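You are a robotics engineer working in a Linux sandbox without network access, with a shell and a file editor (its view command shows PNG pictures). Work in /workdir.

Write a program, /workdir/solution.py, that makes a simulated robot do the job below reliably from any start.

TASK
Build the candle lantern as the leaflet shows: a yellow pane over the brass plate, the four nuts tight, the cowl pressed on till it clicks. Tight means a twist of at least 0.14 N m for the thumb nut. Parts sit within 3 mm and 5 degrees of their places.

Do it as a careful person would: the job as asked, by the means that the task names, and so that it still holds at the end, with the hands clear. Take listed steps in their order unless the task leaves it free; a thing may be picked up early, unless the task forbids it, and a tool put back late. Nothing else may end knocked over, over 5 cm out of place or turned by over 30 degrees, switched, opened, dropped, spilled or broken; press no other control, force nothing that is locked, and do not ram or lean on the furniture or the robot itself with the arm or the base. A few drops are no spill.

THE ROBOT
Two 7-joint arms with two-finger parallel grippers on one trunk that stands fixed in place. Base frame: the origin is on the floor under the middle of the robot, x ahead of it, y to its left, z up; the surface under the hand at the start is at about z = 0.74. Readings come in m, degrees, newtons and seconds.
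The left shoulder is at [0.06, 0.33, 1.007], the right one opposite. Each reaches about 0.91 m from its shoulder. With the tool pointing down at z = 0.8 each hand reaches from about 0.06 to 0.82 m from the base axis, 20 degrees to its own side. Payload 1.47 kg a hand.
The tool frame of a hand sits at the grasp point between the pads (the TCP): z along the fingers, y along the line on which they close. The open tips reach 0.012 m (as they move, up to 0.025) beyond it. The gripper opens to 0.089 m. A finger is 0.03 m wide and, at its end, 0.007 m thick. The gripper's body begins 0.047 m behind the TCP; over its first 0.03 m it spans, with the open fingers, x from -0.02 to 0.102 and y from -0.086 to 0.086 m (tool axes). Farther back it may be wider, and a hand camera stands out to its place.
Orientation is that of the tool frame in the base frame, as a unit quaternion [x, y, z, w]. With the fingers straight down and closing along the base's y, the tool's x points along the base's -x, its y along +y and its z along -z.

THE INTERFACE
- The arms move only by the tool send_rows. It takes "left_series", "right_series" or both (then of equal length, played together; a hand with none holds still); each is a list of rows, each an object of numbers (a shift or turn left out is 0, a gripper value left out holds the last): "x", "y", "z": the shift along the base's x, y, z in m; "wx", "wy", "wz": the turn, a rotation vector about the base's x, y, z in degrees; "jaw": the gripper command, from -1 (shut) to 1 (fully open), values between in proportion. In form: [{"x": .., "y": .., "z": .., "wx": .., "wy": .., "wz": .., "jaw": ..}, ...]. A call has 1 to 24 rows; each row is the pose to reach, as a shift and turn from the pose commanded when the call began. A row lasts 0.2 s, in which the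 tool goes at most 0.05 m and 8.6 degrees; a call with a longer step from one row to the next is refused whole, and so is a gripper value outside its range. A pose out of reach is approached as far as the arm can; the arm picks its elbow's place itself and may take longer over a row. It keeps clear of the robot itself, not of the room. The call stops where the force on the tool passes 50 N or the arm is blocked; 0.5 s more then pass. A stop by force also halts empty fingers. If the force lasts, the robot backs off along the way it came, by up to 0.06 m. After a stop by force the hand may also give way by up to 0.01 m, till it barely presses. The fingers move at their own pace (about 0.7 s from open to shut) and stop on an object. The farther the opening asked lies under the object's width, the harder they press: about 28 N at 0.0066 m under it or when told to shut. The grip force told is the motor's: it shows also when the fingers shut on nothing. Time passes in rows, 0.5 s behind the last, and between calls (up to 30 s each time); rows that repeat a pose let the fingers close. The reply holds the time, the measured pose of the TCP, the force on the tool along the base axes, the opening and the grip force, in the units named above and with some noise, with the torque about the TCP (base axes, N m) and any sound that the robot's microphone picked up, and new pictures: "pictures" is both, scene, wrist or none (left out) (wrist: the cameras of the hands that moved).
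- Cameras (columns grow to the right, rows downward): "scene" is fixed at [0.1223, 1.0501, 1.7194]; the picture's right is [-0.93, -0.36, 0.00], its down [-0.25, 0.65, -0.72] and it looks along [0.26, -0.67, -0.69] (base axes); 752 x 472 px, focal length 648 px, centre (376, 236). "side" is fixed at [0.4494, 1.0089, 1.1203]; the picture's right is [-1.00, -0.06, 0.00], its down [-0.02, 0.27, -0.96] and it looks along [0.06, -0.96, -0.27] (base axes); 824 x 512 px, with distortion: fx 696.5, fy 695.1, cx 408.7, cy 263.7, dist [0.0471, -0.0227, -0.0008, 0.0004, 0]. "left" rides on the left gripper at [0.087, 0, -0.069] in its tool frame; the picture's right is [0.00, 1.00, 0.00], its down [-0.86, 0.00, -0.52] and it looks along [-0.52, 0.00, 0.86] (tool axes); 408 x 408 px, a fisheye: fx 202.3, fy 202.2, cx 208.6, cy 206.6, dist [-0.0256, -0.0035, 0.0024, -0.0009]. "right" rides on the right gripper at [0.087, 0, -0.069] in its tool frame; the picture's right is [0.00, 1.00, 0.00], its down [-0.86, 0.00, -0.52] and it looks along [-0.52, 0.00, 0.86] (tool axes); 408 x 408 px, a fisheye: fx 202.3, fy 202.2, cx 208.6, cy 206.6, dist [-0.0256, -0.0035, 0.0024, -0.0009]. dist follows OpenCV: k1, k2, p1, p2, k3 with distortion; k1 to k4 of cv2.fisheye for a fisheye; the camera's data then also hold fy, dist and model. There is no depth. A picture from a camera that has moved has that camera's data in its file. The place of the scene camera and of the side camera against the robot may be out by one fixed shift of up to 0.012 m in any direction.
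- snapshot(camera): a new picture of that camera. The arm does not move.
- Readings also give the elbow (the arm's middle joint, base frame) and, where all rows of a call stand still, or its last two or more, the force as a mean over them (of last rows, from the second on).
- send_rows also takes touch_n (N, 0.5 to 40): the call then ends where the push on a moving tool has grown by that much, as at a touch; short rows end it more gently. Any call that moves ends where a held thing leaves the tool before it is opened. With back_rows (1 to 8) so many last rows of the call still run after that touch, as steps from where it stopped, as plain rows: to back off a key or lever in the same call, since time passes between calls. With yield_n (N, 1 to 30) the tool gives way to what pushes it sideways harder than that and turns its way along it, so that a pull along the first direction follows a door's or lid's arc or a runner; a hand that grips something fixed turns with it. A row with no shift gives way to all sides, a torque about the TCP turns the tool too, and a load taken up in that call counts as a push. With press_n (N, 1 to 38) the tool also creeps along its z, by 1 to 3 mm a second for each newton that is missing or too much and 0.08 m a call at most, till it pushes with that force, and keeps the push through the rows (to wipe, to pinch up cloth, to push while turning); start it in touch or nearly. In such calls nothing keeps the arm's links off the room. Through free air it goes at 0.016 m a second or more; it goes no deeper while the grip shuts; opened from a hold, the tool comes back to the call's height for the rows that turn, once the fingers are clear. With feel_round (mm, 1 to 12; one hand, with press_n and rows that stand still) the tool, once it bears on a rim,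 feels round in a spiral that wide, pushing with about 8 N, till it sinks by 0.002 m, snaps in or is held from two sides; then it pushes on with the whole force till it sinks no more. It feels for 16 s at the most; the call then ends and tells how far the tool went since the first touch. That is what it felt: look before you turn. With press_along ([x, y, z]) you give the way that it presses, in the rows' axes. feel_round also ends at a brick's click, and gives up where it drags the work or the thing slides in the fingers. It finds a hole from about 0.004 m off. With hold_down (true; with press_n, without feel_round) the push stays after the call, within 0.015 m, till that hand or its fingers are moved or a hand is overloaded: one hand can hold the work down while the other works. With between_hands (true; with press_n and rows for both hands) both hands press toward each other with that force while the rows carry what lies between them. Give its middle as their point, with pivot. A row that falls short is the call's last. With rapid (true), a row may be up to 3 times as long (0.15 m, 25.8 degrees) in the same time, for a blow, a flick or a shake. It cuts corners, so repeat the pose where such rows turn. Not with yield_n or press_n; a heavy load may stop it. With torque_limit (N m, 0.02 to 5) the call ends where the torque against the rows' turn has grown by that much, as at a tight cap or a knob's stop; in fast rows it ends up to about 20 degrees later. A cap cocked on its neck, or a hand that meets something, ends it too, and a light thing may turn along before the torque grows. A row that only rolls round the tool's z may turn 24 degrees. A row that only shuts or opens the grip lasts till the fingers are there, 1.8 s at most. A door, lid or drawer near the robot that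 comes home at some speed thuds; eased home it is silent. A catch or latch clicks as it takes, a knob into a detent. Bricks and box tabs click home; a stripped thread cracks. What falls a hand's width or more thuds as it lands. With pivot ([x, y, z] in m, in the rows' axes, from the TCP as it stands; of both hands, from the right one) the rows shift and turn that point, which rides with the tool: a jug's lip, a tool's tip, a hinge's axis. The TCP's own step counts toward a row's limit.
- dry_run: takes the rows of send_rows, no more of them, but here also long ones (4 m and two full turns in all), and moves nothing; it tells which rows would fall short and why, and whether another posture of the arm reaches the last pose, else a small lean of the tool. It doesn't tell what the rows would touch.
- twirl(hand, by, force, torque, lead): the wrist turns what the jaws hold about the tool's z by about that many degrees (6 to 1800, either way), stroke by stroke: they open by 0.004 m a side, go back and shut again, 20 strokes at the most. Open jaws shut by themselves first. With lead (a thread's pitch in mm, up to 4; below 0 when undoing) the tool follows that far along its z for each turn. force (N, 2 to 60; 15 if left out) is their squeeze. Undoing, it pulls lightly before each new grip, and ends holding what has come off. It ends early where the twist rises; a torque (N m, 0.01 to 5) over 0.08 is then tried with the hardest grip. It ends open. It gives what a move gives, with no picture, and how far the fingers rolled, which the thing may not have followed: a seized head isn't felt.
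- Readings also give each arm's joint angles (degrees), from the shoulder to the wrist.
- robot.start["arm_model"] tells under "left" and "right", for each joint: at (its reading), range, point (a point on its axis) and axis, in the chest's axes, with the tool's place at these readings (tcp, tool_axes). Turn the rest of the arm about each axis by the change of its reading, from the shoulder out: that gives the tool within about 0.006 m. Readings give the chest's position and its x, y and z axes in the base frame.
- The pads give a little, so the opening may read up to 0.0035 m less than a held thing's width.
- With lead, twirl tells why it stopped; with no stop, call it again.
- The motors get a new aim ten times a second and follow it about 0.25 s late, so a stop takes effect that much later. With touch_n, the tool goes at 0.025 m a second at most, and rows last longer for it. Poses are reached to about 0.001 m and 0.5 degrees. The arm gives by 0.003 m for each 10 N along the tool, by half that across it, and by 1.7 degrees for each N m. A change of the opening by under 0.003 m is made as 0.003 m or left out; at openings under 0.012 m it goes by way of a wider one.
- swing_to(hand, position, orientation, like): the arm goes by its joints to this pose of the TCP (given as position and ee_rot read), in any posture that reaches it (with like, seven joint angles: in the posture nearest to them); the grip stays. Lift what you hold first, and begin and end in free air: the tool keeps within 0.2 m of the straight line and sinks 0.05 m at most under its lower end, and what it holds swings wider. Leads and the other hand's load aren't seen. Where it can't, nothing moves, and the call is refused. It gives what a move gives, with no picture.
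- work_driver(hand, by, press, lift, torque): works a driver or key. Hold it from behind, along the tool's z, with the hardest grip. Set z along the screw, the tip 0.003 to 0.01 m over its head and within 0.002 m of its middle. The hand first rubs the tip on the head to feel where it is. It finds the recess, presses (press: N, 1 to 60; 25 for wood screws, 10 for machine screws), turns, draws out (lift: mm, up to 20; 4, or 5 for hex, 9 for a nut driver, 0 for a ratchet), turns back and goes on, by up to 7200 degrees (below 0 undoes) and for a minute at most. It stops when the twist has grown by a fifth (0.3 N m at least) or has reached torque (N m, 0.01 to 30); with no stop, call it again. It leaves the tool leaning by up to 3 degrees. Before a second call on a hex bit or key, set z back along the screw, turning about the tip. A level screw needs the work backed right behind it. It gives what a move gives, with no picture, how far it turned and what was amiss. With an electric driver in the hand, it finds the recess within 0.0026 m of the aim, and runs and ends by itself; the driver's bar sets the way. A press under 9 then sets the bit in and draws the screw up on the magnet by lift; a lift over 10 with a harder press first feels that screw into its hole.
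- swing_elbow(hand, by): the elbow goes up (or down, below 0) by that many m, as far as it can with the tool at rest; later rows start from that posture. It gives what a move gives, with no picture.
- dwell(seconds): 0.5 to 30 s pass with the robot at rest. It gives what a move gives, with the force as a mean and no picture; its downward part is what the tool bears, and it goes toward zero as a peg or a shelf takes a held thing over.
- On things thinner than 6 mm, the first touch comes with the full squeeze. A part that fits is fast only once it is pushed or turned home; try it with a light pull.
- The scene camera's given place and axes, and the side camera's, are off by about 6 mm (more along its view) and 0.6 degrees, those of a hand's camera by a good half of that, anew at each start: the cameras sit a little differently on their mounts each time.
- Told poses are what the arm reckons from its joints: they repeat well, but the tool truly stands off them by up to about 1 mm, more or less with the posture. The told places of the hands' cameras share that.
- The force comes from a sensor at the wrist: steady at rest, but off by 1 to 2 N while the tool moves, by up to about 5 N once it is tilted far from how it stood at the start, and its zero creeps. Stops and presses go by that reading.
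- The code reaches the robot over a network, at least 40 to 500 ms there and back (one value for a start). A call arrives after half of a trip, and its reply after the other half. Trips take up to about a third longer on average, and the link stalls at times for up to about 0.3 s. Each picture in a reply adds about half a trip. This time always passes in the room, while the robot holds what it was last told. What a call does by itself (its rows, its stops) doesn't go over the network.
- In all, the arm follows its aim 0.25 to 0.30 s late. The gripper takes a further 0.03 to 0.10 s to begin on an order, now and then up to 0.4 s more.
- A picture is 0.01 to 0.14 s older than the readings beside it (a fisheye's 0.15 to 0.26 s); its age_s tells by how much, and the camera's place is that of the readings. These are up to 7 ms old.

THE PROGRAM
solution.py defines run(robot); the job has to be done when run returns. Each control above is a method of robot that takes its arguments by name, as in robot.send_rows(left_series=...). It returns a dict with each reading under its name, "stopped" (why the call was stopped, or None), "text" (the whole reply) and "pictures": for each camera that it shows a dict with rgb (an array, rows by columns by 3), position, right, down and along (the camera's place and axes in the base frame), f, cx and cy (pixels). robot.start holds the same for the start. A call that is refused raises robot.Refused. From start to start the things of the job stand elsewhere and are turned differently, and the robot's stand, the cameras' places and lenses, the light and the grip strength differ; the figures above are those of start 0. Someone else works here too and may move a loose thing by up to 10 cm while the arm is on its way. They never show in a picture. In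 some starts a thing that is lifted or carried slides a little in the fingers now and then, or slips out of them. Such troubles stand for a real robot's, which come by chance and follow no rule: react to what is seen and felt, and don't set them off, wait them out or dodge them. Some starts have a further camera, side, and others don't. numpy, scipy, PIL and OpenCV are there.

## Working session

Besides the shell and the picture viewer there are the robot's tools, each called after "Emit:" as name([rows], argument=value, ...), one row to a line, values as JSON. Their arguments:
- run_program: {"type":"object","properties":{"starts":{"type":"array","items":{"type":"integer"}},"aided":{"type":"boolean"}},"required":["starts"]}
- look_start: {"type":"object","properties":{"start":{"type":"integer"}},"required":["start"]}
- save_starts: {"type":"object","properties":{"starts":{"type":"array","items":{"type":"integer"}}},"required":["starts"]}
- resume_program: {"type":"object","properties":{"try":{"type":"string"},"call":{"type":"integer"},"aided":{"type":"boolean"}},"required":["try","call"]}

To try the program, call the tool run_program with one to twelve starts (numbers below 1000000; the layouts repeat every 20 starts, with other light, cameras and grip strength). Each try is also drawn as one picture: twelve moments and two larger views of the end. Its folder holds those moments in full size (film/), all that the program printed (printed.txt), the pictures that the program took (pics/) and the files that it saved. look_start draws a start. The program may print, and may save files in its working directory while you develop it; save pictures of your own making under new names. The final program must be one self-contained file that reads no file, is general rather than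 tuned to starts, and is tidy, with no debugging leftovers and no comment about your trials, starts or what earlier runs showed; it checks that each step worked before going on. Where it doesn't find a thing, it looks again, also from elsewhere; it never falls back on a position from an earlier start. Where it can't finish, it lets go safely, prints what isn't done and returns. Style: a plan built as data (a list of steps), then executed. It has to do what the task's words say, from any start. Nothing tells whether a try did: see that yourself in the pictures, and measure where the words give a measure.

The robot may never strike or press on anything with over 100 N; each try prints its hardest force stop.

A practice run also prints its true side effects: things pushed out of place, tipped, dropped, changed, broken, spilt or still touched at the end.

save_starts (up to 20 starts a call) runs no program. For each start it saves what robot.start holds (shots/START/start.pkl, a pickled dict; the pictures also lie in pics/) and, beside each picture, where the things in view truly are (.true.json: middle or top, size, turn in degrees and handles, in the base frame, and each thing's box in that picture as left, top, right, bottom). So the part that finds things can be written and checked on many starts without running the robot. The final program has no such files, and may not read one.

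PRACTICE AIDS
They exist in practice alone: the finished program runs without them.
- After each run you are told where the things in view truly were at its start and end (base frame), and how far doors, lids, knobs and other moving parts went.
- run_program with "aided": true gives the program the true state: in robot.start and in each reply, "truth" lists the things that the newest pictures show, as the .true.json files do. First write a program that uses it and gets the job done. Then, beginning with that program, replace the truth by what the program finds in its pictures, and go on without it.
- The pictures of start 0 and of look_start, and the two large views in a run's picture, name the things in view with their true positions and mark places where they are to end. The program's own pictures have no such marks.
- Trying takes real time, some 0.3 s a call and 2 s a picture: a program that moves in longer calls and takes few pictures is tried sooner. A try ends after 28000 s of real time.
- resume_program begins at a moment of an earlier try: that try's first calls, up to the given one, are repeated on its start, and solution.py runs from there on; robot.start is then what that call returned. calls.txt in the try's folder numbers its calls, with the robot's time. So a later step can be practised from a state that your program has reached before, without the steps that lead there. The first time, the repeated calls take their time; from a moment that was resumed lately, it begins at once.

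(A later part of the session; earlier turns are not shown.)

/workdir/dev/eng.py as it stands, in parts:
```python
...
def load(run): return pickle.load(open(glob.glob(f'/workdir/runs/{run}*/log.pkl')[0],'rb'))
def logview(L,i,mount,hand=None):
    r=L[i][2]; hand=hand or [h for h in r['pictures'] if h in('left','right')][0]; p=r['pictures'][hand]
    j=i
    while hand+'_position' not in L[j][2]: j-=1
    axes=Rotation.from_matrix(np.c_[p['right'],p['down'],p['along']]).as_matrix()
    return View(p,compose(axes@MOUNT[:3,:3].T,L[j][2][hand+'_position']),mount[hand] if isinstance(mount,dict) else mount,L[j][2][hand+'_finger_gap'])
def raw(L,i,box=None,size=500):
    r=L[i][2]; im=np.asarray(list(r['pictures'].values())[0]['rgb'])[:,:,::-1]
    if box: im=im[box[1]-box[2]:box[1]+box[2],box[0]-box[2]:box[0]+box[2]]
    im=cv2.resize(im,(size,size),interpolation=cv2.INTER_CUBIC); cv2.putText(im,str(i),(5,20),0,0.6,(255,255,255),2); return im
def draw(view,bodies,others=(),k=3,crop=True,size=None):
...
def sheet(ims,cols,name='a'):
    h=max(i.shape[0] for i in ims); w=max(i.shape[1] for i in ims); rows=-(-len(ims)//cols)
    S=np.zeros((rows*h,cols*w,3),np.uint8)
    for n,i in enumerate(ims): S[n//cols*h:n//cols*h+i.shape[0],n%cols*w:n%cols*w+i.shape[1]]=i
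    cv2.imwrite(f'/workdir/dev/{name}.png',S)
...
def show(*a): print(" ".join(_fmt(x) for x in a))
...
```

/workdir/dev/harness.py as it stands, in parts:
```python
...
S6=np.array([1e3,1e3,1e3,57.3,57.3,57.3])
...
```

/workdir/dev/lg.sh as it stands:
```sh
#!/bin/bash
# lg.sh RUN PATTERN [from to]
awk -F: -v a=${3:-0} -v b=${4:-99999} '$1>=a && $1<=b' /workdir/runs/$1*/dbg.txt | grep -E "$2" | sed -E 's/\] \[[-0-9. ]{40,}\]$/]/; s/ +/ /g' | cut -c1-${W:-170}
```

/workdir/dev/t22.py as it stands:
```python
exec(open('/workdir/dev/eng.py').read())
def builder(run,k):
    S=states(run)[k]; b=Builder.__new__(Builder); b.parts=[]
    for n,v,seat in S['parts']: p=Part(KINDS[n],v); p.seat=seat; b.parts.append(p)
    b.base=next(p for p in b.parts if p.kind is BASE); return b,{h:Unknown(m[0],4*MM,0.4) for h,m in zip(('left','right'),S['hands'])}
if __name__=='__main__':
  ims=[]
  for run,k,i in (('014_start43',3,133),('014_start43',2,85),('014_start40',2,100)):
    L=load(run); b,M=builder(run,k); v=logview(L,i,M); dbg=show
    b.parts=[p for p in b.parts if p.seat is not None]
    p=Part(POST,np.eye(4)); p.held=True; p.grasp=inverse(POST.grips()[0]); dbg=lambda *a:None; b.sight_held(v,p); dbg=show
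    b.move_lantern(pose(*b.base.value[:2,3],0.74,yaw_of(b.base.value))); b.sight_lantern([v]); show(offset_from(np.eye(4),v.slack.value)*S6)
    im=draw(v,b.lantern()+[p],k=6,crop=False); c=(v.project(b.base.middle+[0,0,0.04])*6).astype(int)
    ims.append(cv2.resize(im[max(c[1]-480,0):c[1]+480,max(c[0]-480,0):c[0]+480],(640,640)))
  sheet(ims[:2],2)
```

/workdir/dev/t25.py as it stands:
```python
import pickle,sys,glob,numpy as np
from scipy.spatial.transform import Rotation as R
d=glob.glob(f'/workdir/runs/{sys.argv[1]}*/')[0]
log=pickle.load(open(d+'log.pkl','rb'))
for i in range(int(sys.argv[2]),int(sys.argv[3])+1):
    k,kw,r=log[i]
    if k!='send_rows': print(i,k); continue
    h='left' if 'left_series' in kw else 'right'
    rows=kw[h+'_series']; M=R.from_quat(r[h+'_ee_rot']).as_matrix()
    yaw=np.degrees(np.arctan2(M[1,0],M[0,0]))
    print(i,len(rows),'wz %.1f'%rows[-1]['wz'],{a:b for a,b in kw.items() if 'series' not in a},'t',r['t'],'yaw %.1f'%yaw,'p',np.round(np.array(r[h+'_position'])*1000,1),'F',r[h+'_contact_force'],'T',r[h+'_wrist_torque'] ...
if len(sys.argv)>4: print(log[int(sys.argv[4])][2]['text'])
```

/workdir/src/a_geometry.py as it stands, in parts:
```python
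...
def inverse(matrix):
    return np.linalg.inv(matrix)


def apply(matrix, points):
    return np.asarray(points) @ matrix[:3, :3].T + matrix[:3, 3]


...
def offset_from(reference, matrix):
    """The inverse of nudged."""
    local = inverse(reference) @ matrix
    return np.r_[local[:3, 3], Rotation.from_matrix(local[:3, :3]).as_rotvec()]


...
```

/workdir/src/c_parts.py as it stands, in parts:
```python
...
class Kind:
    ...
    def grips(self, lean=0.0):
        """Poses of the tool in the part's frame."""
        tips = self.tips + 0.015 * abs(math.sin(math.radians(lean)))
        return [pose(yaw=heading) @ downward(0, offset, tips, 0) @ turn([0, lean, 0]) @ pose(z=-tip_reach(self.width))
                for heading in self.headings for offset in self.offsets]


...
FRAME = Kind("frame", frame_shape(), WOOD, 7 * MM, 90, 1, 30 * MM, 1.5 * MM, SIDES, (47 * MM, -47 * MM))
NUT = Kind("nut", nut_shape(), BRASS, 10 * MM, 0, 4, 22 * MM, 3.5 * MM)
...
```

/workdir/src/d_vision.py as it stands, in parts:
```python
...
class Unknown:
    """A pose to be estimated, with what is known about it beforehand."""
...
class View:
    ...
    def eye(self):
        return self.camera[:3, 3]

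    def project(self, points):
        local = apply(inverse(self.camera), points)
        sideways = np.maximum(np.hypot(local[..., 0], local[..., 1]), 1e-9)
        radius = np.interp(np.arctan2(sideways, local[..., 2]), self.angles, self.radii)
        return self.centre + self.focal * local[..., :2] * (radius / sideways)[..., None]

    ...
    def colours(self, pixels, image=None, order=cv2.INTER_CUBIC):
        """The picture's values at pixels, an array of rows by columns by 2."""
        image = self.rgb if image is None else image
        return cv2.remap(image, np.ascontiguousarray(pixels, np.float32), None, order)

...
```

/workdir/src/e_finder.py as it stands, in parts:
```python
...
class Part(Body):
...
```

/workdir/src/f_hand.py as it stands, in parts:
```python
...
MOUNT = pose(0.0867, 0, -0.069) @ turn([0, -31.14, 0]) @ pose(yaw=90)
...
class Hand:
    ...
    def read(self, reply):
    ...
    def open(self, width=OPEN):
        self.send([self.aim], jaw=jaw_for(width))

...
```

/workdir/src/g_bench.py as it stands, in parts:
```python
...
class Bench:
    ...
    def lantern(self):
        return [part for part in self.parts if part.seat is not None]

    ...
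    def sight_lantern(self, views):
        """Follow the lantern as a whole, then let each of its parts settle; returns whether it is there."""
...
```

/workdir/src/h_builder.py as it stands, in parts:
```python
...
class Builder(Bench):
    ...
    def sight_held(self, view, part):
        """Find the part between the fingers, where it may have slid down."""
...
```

```bash
cd /workdir && cat dev/eng.py; W=200 dev/lg.sh 017_start50 "held|lowered|LIFT" 208 300
```

```text
import pickle,json,glob,sys,time
def dbg(*a): pass
S6=None
for f in sorted(glob.glob('/workdir/src/*.py')): exec(open(f).read())
S6=np.array([1e3,1e3,1e3,57.3,57.3,57.3])
np.set_printoptions(suppress=True,precision=2,linewidth=200)
def load(run): return pickle.load(open(glob.glob(f'/workdir/runs/{run}*/log.pkl')[0],'rb'))
def logview(L,i,mount,hand=None):
    r=L[i][2]; hand=hand or [h for h in r['pictures'] if h in('left','right')][0]; p=r['pictures'][hand]
    j=i
    while hand+'_position' not in L[j][2]: j-=1
    axes=Rotation.from_matrix(np.c_[p['right'],p['down'],p['along']]).as_matrix()
    return View(p,compose(axes@MOUNT[:3,:3].T,L[j][2][hand+'_position']),mount[hand] if isinstance(mount,dict) else mount,L[j][2][hand+'_finger_gap'])
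def raw(L,i,box=None,size=500):
    r=L[i][2]; im=np.asarray(list(r['pictures'].values())[0]['rgb'])[:,:,::-1]
    if box: im=im[box[1]-box[2]:box[1]+box[2],box[0]-box[2]:box[0]+box[2]]
    im=cv2.resize(im,(size,size),interpolation=cv2.INTER_CUBIC); cv2.putText(im,str(i),(5,20),0,0.6,(255,255,255),2); return im
def draw(view,bodies,others=(),k=3,crop=True,size=None):
    im=cv2.resize(view.rgb[:,:,::-1],None,fx=k,fy=k,interpolation=cv2.INTER_CUBIC).clip(0,255).astype(np.uint8); allp=[]
    for e in edges_of(view,bodies,others):
        px=e.locate()[1]; allp.append(px)
        for p,b in zip(px,e.border):
            q=np.round((p+0.5)*k-0.5).astype(int); cv2.circle(im,(int(q[0]),int(q[1])),0 if k<5 else 1,(0,255,0) if b else (255,255,0),-1)
    if crop and allp:
        a=np.vstack(allp); c=(a.min(0)+a.max(0))/2; r=(a.max(0)-a.min(0)).max()/2+8
        x0,y0=np.maximum((c-r)*k,0).astype(int); im=im[y0:y0+int(2*r*k),x0:x0+int(2*r*k)]
    return cv2.resize(im,(size,size),interpolation=cv2.INTER_CUBIC) if size else im
def sheet(ims,cols,name='a'):
    h=max(i.shape[0] for i in ims); w=max(i.shape[1] for i in ims); rows=-(-len(ims)//cols)
    S=np.zeros((rows*h,cols*w,3),np.uint8)
    for n,i in enumerate(ims): S[n//cols*h:n//cols*h+i.shape[0],n%cols*w:n%cols*w+i.shape[1]]=i
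    cv2.imwrite(f'/workdir/dev/{name}.png',S)
KINDS={k.name:k for k in list(globals().values()) if isinstance(k,Kind)}
def states(run): return pickle.load(open(glob.glob(f'/workdir/runs/{run}*/states.pkl')[0],'rb'))
def _fmt(a):
    if isinstance(a,Body):
        return f"[{getattr(getattr(a,'kind',None),'name','')} {(a.value[:3,3]*1000).round(2)} yaw {yaw_of(a.value):.2f} n {(a.value[:2,2]*57.3).round(2)} sup {a.support:.2f}/{a.count}]"
    if isinstance(a,float): return f"{a:.4g}"
    return str(a)
def show(*a): print(" ".join(_fmt(x) for x in a))
TN={'lantern base':'base','candle dish':'dish','stub candle':'candle','grooved post':'post','yellow pane':'yellow pane','teal pane':'teal pane','top frame':'frame','copper hood':'hood','thumb nut':'nut'}
def truth(start):
    out={}
    for f in glob.glob(f'/workdir/shots/{start%20}/pics/*.true.json'):
        for t in json.load(open(f))['things']:
            if t['name'] in TN: out[(t['name'],*t['centre'])]=(KINDS[TN[t['name']]],pose(*t['centre'][:2],t['foot_top_z'][0],t['yaw']))
    return list(out.values())
def survey_views(d):
    L=pickle.load(open(d+'/log.pkl','rb')); M={h:Unknown(MOUNT,4*MM,0.4) for h in('left','right')}
    return [logview(L,i,M) for i in range(1,len(L)) if L[i][0]=='snapshot'],M
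SURVEYS=sorted(glob.glob('/workdir/runs/013_*')+glob.glob('/workdir/runs/006_*'))
def startof(d): return int(d.split('start')[-1])
216: LIFT yellow pane 435.1 [0.52 0.37 0.82]
220: held -2 [ 0.07 0.5 -0.88] [yellow pane [ 0.12 0.5 74.26] yaw 179.90 n [-0.03 0.05] sup 0.92/148]
223: held -2 [-0.14 0.5 -0.92] [yellow pane [-0.09 0.5 74.22] yaw 179.99 n [0.01 0.05] sup 0.85/148]
227: lowered, short 4.115 [0.5 0.4 1.1] [-0.08 0.05 0. ] True
234: lowered, short 91.12 [-0.2 0.4 1.2] [-0.06 -0.01 0.01] True
240: lowered, short 4.115 [-0.1 0. 0.8] [-0.03 0.01 0. ] True
244: lowered, short 91.02 [-0.1 0.5 1.1] [-0.09 0. 0.01] True
247: lowered, short 89.22 [1.1 0.3 0.7] [-0.03 -0.08 0.01] True
250: lowered, short 89.62 [1.4 0.4 0.7] [-0.05 0. 0. ] True
256: lowered, short 91.22 [0. 0.2 1. ] [-0.06 -0.02 0. ] True
265: lowered, short 90.92 [0. 0.7 1. ] [-0.1 0.01 0. ] True
271: lowered, short 90.92 [0.2 0.8 0.4] [-0.13 0.02 0. ] True
273: held 2 [0.27 0.54 0.01] [yellow pane [ 0.32 0.54 75.15] yaw 179.93 n [0.11 0.06] sup 0.86/146]
276: lowered, short 3.577 [0. 0.3 1.1] [-0.07 0.01 -0.01] True
282: lowered, short 3.577 [0.1 0.5 0.6] [-0.11 0.02 0. ] True
290: lowered, short 90.68 [0.2 0.5 0.8] [-0.08 0.02 -0.01] True
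295: lowered, short 90.48 [-0.4 0.4 0.9] [-0.06 -0.07 0. ] True
299: lowered, short 89.18 [1. 0.7 1. ] [-0.09 -0.09 0.01] True
```

```bash
cd /workdir && cat > dev/t26.py <<'E'
exec(open('/workdir/dev/eng.py').read())
A=load('017_start50'); B=load('017_start53'); C=load('017_start44')
b=(204,220,170)
sheet([raw(A,220,b,420),raw(A,223,b,420),raw(A,273,b,420),raw(C,812,b,420),raw(B,715,b,420),raw(B,718,b,420)],3)
E
python dev/t26.py
```

```text
(no output)
```

View /workdir/dev/a.png

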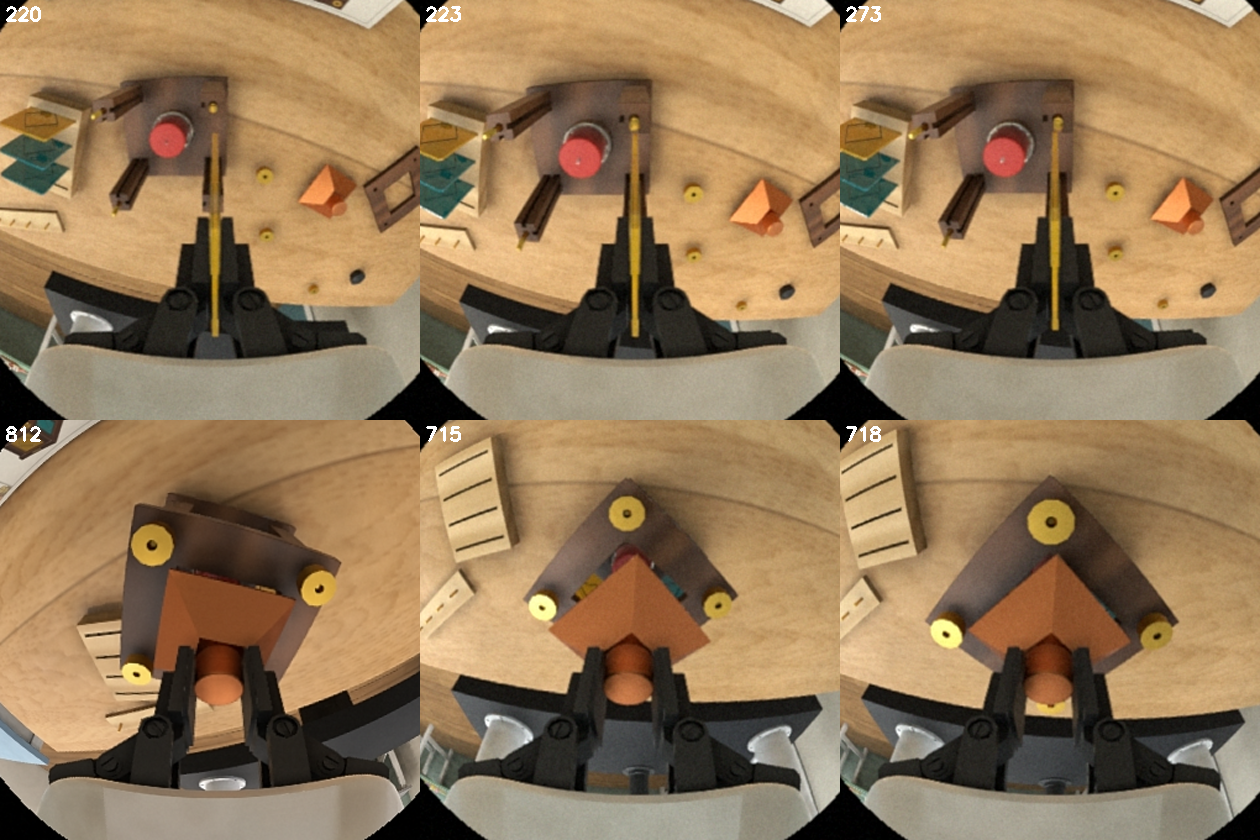

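```bash
cd /workdir && grep -h "felt \[" runs/017_*/dbg.txt | sed -E 's/^[0-9]+: //; s/stops so far: [0-9]+//; s/the (left|right) tool went since the first touch/went/; s/stopped in row [0-9]+ \([a-z]+ hand\)://' | cut -c1-210 | head -50; W=200 dev/lg.sh 017_start53 "felt|lowered" 800 870
```

```text
felt ['went: [-0.0006, -0.0004, 0.0]']
felt []
felt []
felt ['went: [-0.0001, -0.0003, 0.0]']
felt []
felt ['went: [-0.0003, 0.0004, -0.003]']
felt []
felt ['went: [-0.0036, -0.0001, -0.0774]']
felt []
felt ['went: [-0.0002, -0.0033, -0.0029]']
felt ['went: [-0.0005, -0.0005, -0.08]']
felt ['went: [-0.0017, -0.0012, -0.003]']
felt ['went: [-0.0022, -0.0003, -0.0031]']
felt []
felt ['went: [-0.0003, 0.0, -0.0001]']
felt ['went: [-0.0004, -0.0004, -0.0001]']
felt ['went: [-0.0004, 0.0004, -0.0001]']
felt ['went: [-0.0005, 0.0002, -0.0001]']
felt ['went: [-0.0008, 0.0001, 0.0]']
felt ['']
felt ['']
felt ['went: [-0.0016, -0.0008, -0.0029]', '']
felt ['went: [-0.0018, 0.001, -0.0031]', '']
felt ['went: [-0.0037, 0.0019, -0.08]', '']
felt ['went: [-0.0029, 0.0004, -0.0797]', '']
felt ['went: [0.0009, 0.0044, -0.003]', '']
felt ['went: [-0.0039, 0.0007, -0.08]', '']
felt ['went: [-0.0029, 0.0074, -0.0057]', '', ' it sank and bears again, or is held from two sides; the commanded pose is now the measured one']
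felt ['went: [-0.0044, -0.0017, -0.0803]', '']
felt ['went: [-0.0047, -0.0006, -0.0802]', '']
felt ['went: [-0.0044, -0.0017, -0.0803]', '']
felt ['went: [-0.0053, 0.0003, -0.005]', '']
felt ['went: [-0.0012, -0.0018, -0.0008]', '']
felt ['went: [0.0008, -0.0024, -0.0003]', '']
felt ['went: [-0.0012, -0.002, -0.0005]', '']
felt ['went: [0.0023, 0.0019, -0.0002]', '']
felt ['went: [0.0005, 0.0005, -0.0002]', '']
felt ['went: [0.0012, 0.0013, -0.0002]', '']
felt ['went: [0.0021, 0.0, -0.0002]', '']
felt ['went: [0.0013, -0.0016, -0.0002]', '']
felt ['went: [-0.0039, -0.0013, -0.0059]', '']
felt ['went: [-0.0028, -0.0008, -0.0004]', '']
felt ['went: [-0.001, -0.002, -0.0006]', '']
felt ['went: [0.0003, -0.0027, -0.0005]', '']
felt ['went: [-0.0027, -0.0007, -0.0006]', '']
felt ['went: [0.0, -0.0018, -0.0004]', '']
felt ['went: [-0.0015, 0.0007, -0.08]', '']
felt ['went: [-0.0005, 0.0002, -0.0001]']
felt []
felt ['went: [0.0001, 0.0, 0.0]']
800: lowered, short 9.254 [-1.1 0.6 -0.2] [-0.06 -0.21 0. ] True
801: felt ['the right tool went since the first touch: [-0.001, -0.0046, -0.007]', 'stopped in row 2 (right hand): it sank and bears again, or is held from two sides; the commanded pose is now the mea
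802: lowered, felt 2.154
805: lowered, short 9.154 [-1. 0.5 -0.6] [ 0. -0.18 0. ] True
806: felt ['the right tool went since the first touch: [-0.0012, -0.0029, -0.007]', 'stopped in row 2 (right hand): it sank and bears again, or is held from two sides; the commanded pose is now the me
807: lowered, felt 1.954
814: lowered, short 9.154 [-0.7 0.2 -0.5] [ 0.01 -0.13 0. ] True
815: felt ['the right tool went since the first touch: [-0.0007, -0.0015, -0.0068]', 'stopped in row 2 (right hand): it sank and bears again, or is held from two sides; the commanded pose is now the m
816: lowered, felt 1.954
823: lowered, short 8.554 [-1.3 0.2 -0.7] [-0.07 -0.16 0. ] True
824: felt ['the right tool went since the first touch: [-0.0007, -0.0021, -0.0066]', 'stopped in row 2 (right hand): it sank and bears again, or is held from two sides; the commanded pose is now the m
825: lowered, felt 1.754
829: lowered, short 8.754 [-0.7 0.9 -0.4] [-0.1 -0.21 0.01] True
830: felt ['the right tool went since the first touch: [-0.0008, -0.0028, -0.0068]', 'stopped in row 2 (right hand): it sank and bears again, or is held from two sides; the commanded pose is now the m
831: lowered, felt 1.954
837: lowered, short 8.754 [-1. 0.3 -0.8] [ 0.01 -0.16 0. ] True
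838: felt ['the right tool went since the first touch: [0.0012, 0.0002, -0.0006]']
839: lowered, felt 8.054
859: lowered, short 7.78 [-0.5 0.5 -0.2] [-0.06 -0.1 0.01] True
860: felt ['the right tool went since the first touch: [0.0022, -0.0015, -0.0073]', 'stopped in row 2 (right hand): it sank and bears again, or is held from two sides; the commanded pose is now the me
861: lowered, felt 0.07973
```

```bash
cd /workdir && cat > dev/t27.py <<'E'
exec(open('/workdir/dev/t22.py').read().split("if __name__")[0])
ims=[]
for run,k,i in (('017_start51',13,290),('017_start51',15,387),('017_start44',13,335)):
    L=load(run); b,M=builder(run,k)
    while L[i][0]!='snapshot': i-=1
    v=logview(L,i,M); v0=logview(L,i-3,M)
    b.parts=[p for p in b.parts if p.seat is not None]
    p=Part(NUT,np.eye(4)); p.held=True; p.grasp=inverse(NUT.grips()[0]); dbg=show; b.sight_held(v0,p); b.sight_held(v,p)
    b.sight_lantern([v0,v]); show(offset_from(np.eye(4),v.slack.value)*S6, [ (offset_from(b.base.value@q.seat,q.value)*S6)[[0,1,2,5]] for q in b.lantern() if q.kind is FRAME], offset_from(MOUNT,v.mount.value)*S6)
    im=draw(v,b.lantern()+[p],k=10,crop=False); c=(v.project(apply(v.tool,(0,0,0.035)))*10).astype(int)
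    ims.append(cv2.resize(im[max(c[1]-400,0):c[1]+400,max(c[0]-400,0):c[0]+400],(500,500)))
sheet(ims,3)
E
python dev/t27.py
```

```text
held  -2 [-0.48  0.41 -0.63] [nut [-0.48  0.41 28.17] yaw -0.00 n [-0.03  0.  ] sup 0.95/44]
held  -2 [-0.47  0.38 -0.63] [nut [-0.47  0.38 28.17] yaw -0.00 n [-0.04  0.01] sup 0.90/41]
lantern [base [585.96 216.55 740.47] yaw -7.97 n [-0.03  0.03] sup 0.59/267] 0.79
[-0.1  -0.24  0.29  0.03  0.04 -0.02] [array([-0.08, -0.03,  0.16,  0.22])] [-5.34 -1.86 -1.76 -0.39 -0.1   0.09]
held  -2 [-0.51  0.35 -0.56] [nut [-0.51  0.35 28.24] yaw -0.00 n [-0.02  0.  ] sup 0.90/48]
held  -2 [-0.48  0.33 -0.56] [nut [-0.48  0.33 28.24] yaw -0.00 n [-0.02  0.  ] sup 0.90/48]
lantern [base [587.5  217.34 740.52] yaw -9.32 n [0.13 0.05] sup 0.90/385] 0.79
[ 0.68 -0.41  0.16 -0.02  0.03 -0.  ] [array([-0.01, -0.01,  0.15,  0.13])] [-5.34 -1.86 -1.76 -0.39 -0.1   0.09]
held  -2 [-0.34  0.47 -0.53] [nut [-0.34  0.47 28.27] yaw 0.00 n [-0.    0.01] sup 1.00/45]
held  -2 [-0.3   0.48 -0.54] [nut [-0.3   0.48 28.26] yaw -0.00 n [-0.01  0.01] sup 0.96/46]
lantern [base [611.96  89.77 740.67] yaw -36.70 n [-0.11 -0.07] sup 0.85/364] 0.88
[-0.17 -0.11  0.47 -0.01  0.02  0.01] [array([-0.06, -0.15, -0.05,  0.12])] [-0.65 -0.93  0.28 -0.01 -0.04  0.07]
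```

View /workdir/dev/a.png

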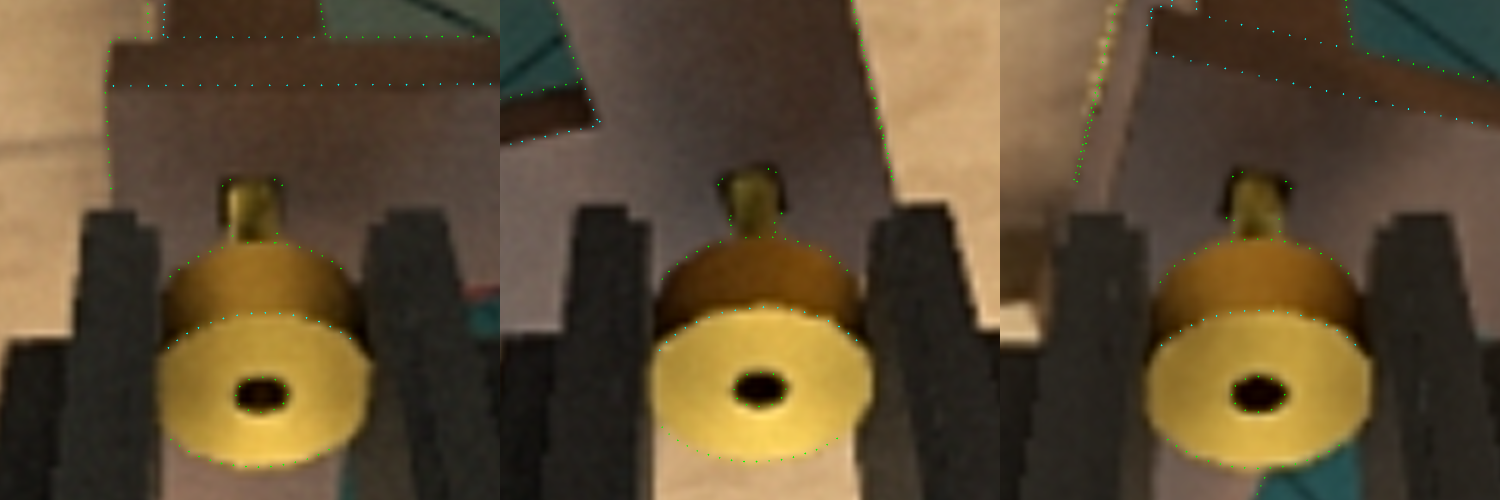

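```bash
cd /workdir && cat > dev/t28.py <<'E'
exec(open('/workdir/dev/eng.py').read())
ims=[]
for run in ('017_start50','017_start51','017_start61','017_start44'):
    L=load(run); M=Unknown(MOUNT,1,1)
    ids=[i for i in range(1,21) if L[i][0]=='snapshot' and 'right' in L[i][2]['pictures']]
    vs=[logview(L,i,M) for i in ids]
    for z in (0.0,0.74):
        X,Y=np.meshgrid(np.arange(0.9,-0.3,-0.004),np.arange(-0.2,-1.1,-0.004),indexing='ij')
        P=np.dstack([X,Y,np.full_like(X,z)]); v=vs[2] if z==0 else vs[2]
        im=v.colours(v.project(P))[:,:,::-1].clip(0,255).astype(np.uint8).copy()
        for y in (-0.5,-0.6,-0.7,-0.8): c=int((-0.2-y)/0.004); im[::6,c]=(0,0,255)
        ims.append(im)
    ims.append(raw(L,ids[1],None,300)); ims.append(raw(L,ids[2],None,300))
sheet(ims,4)
E
python dev/t28.py; python - <<'E'
import pickle,glob
for f in sorted(glob.glob('/workdir/shots/*/start.pkl'))[:20]:
    s=pickle.load(open(f,'rb')); print(f.split('/')[-2],[round(a) for a in s['left_joint angles']],[round(a) for a in s['right_joint angles']])
print(s['arm_model']['right']['range'],s['arm_model']['right']['point'])
E
```

```text
0 [-42, -33, 27, 126, 14, 84, 160] [25, 7, 14, 99, -2, 74, -140]
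1 [79, -21, -61, 121, -20, 71, -154] [112, -38, -88, 106, -39, 79, -146]
10 [-51, -28, 34, 123, 16, 81, 158] [46, -15, -7, 116, -2, 79, -141]
11 [-83, -24, 57, 110, 20, 85, 150] [27, 6, 12, 90, -1, 84, -141]
12 [78, -52, -58, 128, -42, 87, -144] [35, -7, -5, 110, -1, 77, -150]
13 [94, -27, -70, 120, -26, 72, -145] [61, -20, -21, 116, -7, 83, -138]
14 [15, -1, 3, 114, 0, 66, -162] [-63, 32, 88, 106, -33, 76, -146]
15 [-40, -23, 19, 122, 7, 80, 156] [9, 22, 30, 86, -11, 75, -140]
16 [40, -14, -14, 121, -3, 73, -153] [83, -26, -48, 114, -19, 85, -140]
17 [-31, -22, 16, 126, 6, 75, 162] [39, 14, 5, 88, -1, 78, -136]
18 [76, -36, -46, 128, -25, 80, -139] [29, 0, 4, 112, 0, 68, -147]
19 [72, -28, -43, 125, -19, 76, -143] [81, -30, -49, 124, -22, 78, -139]
2 [-63, -40, 42, 125, 26, 88, 150] [47, -6, -4, 110, 0, 76, -137]
3 [53, -29, -18, 122, -8, 85, -142] [83, -18, -51, 121, -14, 71, -142]
4 [53, -25, -27, 118, -11, 85, -151] [86, -23, -51, 116, -18, 79, -140]
5 [69, -23, -46, 118, -17, 79, -151] [47, -9, -17, 111, -3, 77, -150]
6 [60, -30, -33, 120, -16, 87, -148] [30, -5, 0, 115, 0, 70, -150]
7 [38, -21, -16, 123, -6, 77, -155] [83, -28, -49, 119, -21, 81, -139]
8 [20, 1, 6, 111, 0, 68, -153] [77, -18, -63, 119, -17, 70, -159]
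9 [-54, -31, 34, 123, 17, 84, 154] [7, 7, 22, 98, -2, 75, -150]
[[-175.0, 175.0], [-116.0, 118.0], [-175.0, 175.0], [-3.0, 181.0], [-175.0, 175.0], [-95.0, 178.0], [-175.0, 175.0]] [[0.06, -0.33, 0.0], [0.06, -0.33, 0.0], [0.0936, -0.3257, 0.291], [0.1389, -0.2998, 0.2854], [0.4442, -0.1265, 0.2736], [0.4442, -0.1265, 0.2736], [0.5098, -0.0883, 0.1766]]
```

View /workdir/dev/a.png

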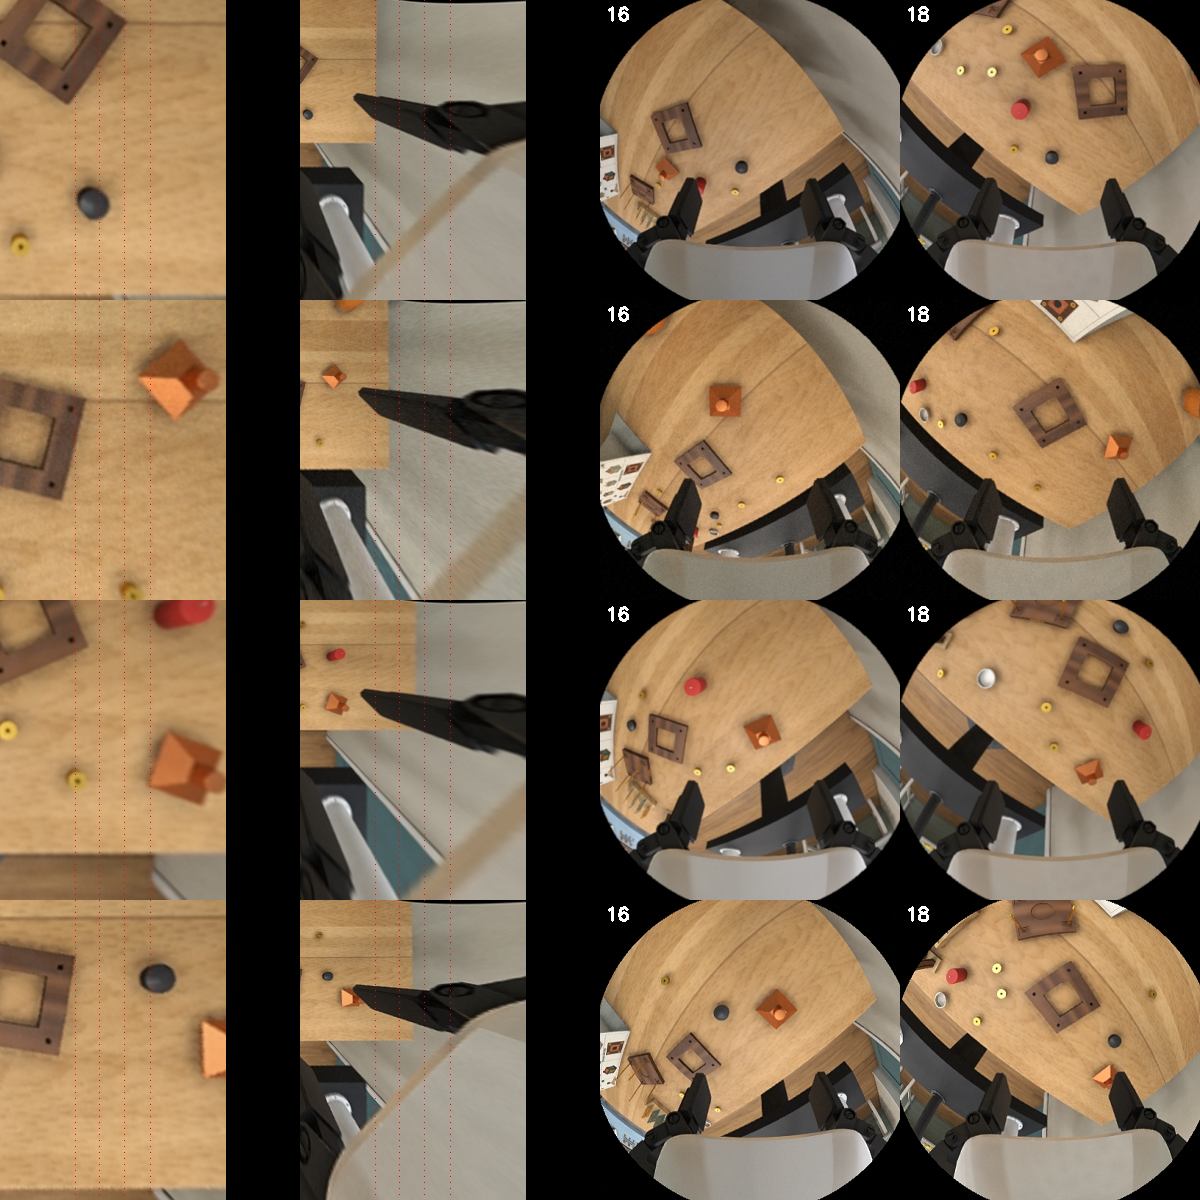

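```bash
cd /workdir && python dev/t25.py 017_start46 862 879 | cut -c1-200 | sed -E 's/wz [-0-9.]+ //; s/ T \[.*\] / /'; python dev/t25.py 017_start51 727 741 | cut -c1-200 | sed -E 's/wz [-0-9.]+ //; s/ T \[.*\] / /'; W=200 dev/lg.sh 017_start46 "held|confirm|sight" 848 890;  W=200 dev/lg.sh 017_start51 "held|confirm|sight" 710 890
```

```text
862 4 {'touch_n': 3.5} t 1563.8 yaw 28.2 p [593.4  53.  932.3] F [-0.5, 0.8, 0.0] 0.0361 27.7 
863 snapshot
864 3 {} t 1566.6 yaw 28.2 p [592.4  52.6 931.9] F [-0.5, 0.8, -0.2] 0.0361 27.4 
865 3 {} t 1567.8 yaw 28.2 p [592.9  52.6 932. ] F [-0.5, 0.6, -0.1] 0.0361 27.8 
866 18 {'touch_n': 3.0} t 1571.5 yaw 28.2 p [593.2  52.8 919.1] F [-0.8, 0.5, 0.5] 0.0361 28.2 stopped in row 15 
867 18 {'touch_n': 6.0} t 1573.6 yaw 28.2 p [593.1  52.9 919.1] F [-0.8, 0.6, 0.6] 0.0361 27.6 stopped in row 7 (
868 2 {} t 1574.6 yaw 28.2 p [593.2  52.9 919.1] F [-0.7, 0.7, 0.6] 0.0361 27.6 
869 1 {} t 1575.7 yaw 28.2 p [592.8  52.7 918.9] F [-0.5, 0.8, -0.1] 0.0465 0.0 
870 3 {} t 1576.9 yaw 28.2 p [592.7  52.6 974.9] F [-0.1, 0.6, 0.1] 0.0465 0.1 
871 3 {} t 1578.2 yaw 28.2 p [611.2  17.7 974.8] F [-0.5, 0.7, -0.2] 0.0465 0.1 
872 snapshot
873 17 {} t 1583.7 yaw 0.1 p [ 359.9 -560.4 1050.4] F [-0.6, 0.7, -0.1] 0.0465 0.0 
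874 16 {} t 1587.5 yaw -31.9 p [592.7  51.7 973.9] F [0.2, 0.6, 0.1] 0.0 22.5 
875 snapshot
876 2 {} t 1589.5 yaw -31.9 p [594.1  51.2 973.6] F [0.0, 0.6, 0.2] 0.0 22.5 
877 24 {'touch_n': 3.5} t 1594.9 yaw -31.9 p [595.   51.1 937.6] F [0.0, 0.6, 0.9] 0.0 22.6 stopped in row 22 
878 18 {'touch_n': 35} t 1599.1 yaw -31.9 p [595.6  50.9 936.1] F [-6.4, 4.8, 20.7] 0.0 21.7 
879 3 {} t 1600.4 yaw -31.9 p [595.6  50.9 936.2] F [-3.1, 3.1, 12.5] 0.0 22.1 
727 3 {} t 1349.7 yaw 4.0 p [589.7 216.6 930.5] F [0.3, 0.2, -1.4] 0.0349 27.8 
728 3 {} t 1350.9 yaw 4.0 p [589.3 216.7 930.9] F [0.6, 0.1, -1.5] 0.0349 27.9 
729 18 {'touch_n': 3.0} t 1353.4 yaw 4.0 p [589.1 216.8 925.4] F [0.6, 0.6, -0.5] 0.0349 27.8 stopped in row 10 
730 18 {'touch_n': 6.0} t 1355.1 yaw 4.0 p [589.7 216.6 925.3] F [0.5, 0.5, -1.3] 0.0349 27.9 stopped in row 6 (
731 2 {} t 1356.2 yaw 4.0 p [589.7 216.6 925.3] F [0.5, 0.5, -1.3] 0.0349 28.0 
732 1 {} t 1357.2 yaw 4.0 p [589.7 216.6 925.3] F [0.6, 0.5, -1.2] 0.0464 0.1 
733 3 {} t 1358.4 yaw 4.0 p [589.  216.6 974.9] F [0.4, 0.2, -1.5] 0.0464 0.0 
734 2 {} t 1359.6 yaw 4.0 p [592.3 176.1 974.8] F [0.5, 0.2, -1.2] 0.0464 0.0 
735 snapshot
736 3 {} t 1361.9 yaw -10.8 p [591.6 216.1 974.4] F [0.4, 0.0, -0.7] 0.0 20.4 
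737 snapshot
738 2 {} t 1363.7 yaw -10.7 p [591.6 216.1 974.4] F [0.5, 0.0, -0.7] 0.0 20.2 
739 24 {'touch_n': 3.5} t 1368.9 yaw -10.7 p [592.6 215.6 938.3] F [0.6, 0.7, -0.6] 0.0 19.9 stopped in row 22 
740 18 {'touch_n': 35} t 1373.1 yaw -10.7 p [593.3 215.4 936.9] F [-6.9, 2.1, 21.3] 0.0 22.0 
741 3 {} t 1374.3 yaw -10.7 p [593.3 215.4 936.9] F [-3.3, 1.0, 12.5] 0.0 22.1 
848: confirm [hood [592.88 52.29 846.24] yaw 13.12 n [0.02 0.06] sup 0.79/330] 0.87 [ 0.1 -0.32 -0.24 0. 0. 0.32]
850: sight [cowl [ 336.59 -277.14 739.76] yaw -0.50 n [-0. 0.01] sup 1.00/46] 0.84 [-0. -0.28 0. ]
853: sight [cowl [ 336.87 -276.8 740.03] yaw -0.50 n [0. 0.] sup 0.99/143] 0.83 [0.28 0.35 0.27]
860: held 0 [ 0.04 0.42 -0.25] [cowl [-0.01 0.42 29.52] yaw -165.00 n [-0.08 0. ] sup 0.98/65]
863: held 0 [ 0.06 0.5 -0.24] [cowl [ 0.01 0.5 29.53] yaw -165.00 n [-0.07 0. ] sup 0.98/65]
872: confirm [cowl [593.33 52.58 895.46] yaw 12.85 n [0.06 0.04] sup 0.39/77] 0.77 [ 0.54 -0.13 -0.06 0. 0. 0. ]
885: confirm [cowl [594.37 51.89 887.34] yaw 12.96 n [ 0.03 -0.1 ] sup 0.88/77] 0.88 [ 0.37 -0.24 -0.03 0. 0. -0. ]
710: confirm [hood [589.99 216.06 846.35] yaw -10.78 n [0.05 0. ] sup 0.62/316] 0.79 [ 0.48 0.35 -0.13 -0. 0.01 -0.03]
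712: sight [cowl [366.82 16.59 739.62] yaw -0.50 n [-0. -0.01] sup 1.00/47] 0.87 [ 0.12 -0.81 0.02]
715: sight [cowl [366.75 16.37 739.95] yaw -0.50 n [-0. -0.02] sup 0.99/144] 0.82 [-0.07 -0.22 0.34]
722: held 0 [-0.42 0.41 -0.12] [cowl [-0.08 0.41 29.33] yaw 135.00 n [-0.14 0.01] sup 0.92/62]
725: held 0 [-0.15 0.41 -0.24] [cowl [ 0.18 0.41 29.21] yaw 135.00 n [-0.1 0.01] sup 0.94/67]
735: confirm [cowl [591.55 216.22 895.29] yaw 49.21 n [0.04 0.11] sup 0.44/79] 0.78 [ 1.18 -1.58 -0.24 0. 0. 0. ]
747: confirm [cowl [590. 216.7 887.59] yaw -10.76 n [ 0.02 -0.04] sup 0.89/71] 0.83 [ 0.24 0.53 0.17 -0. 0. 0.01]
```

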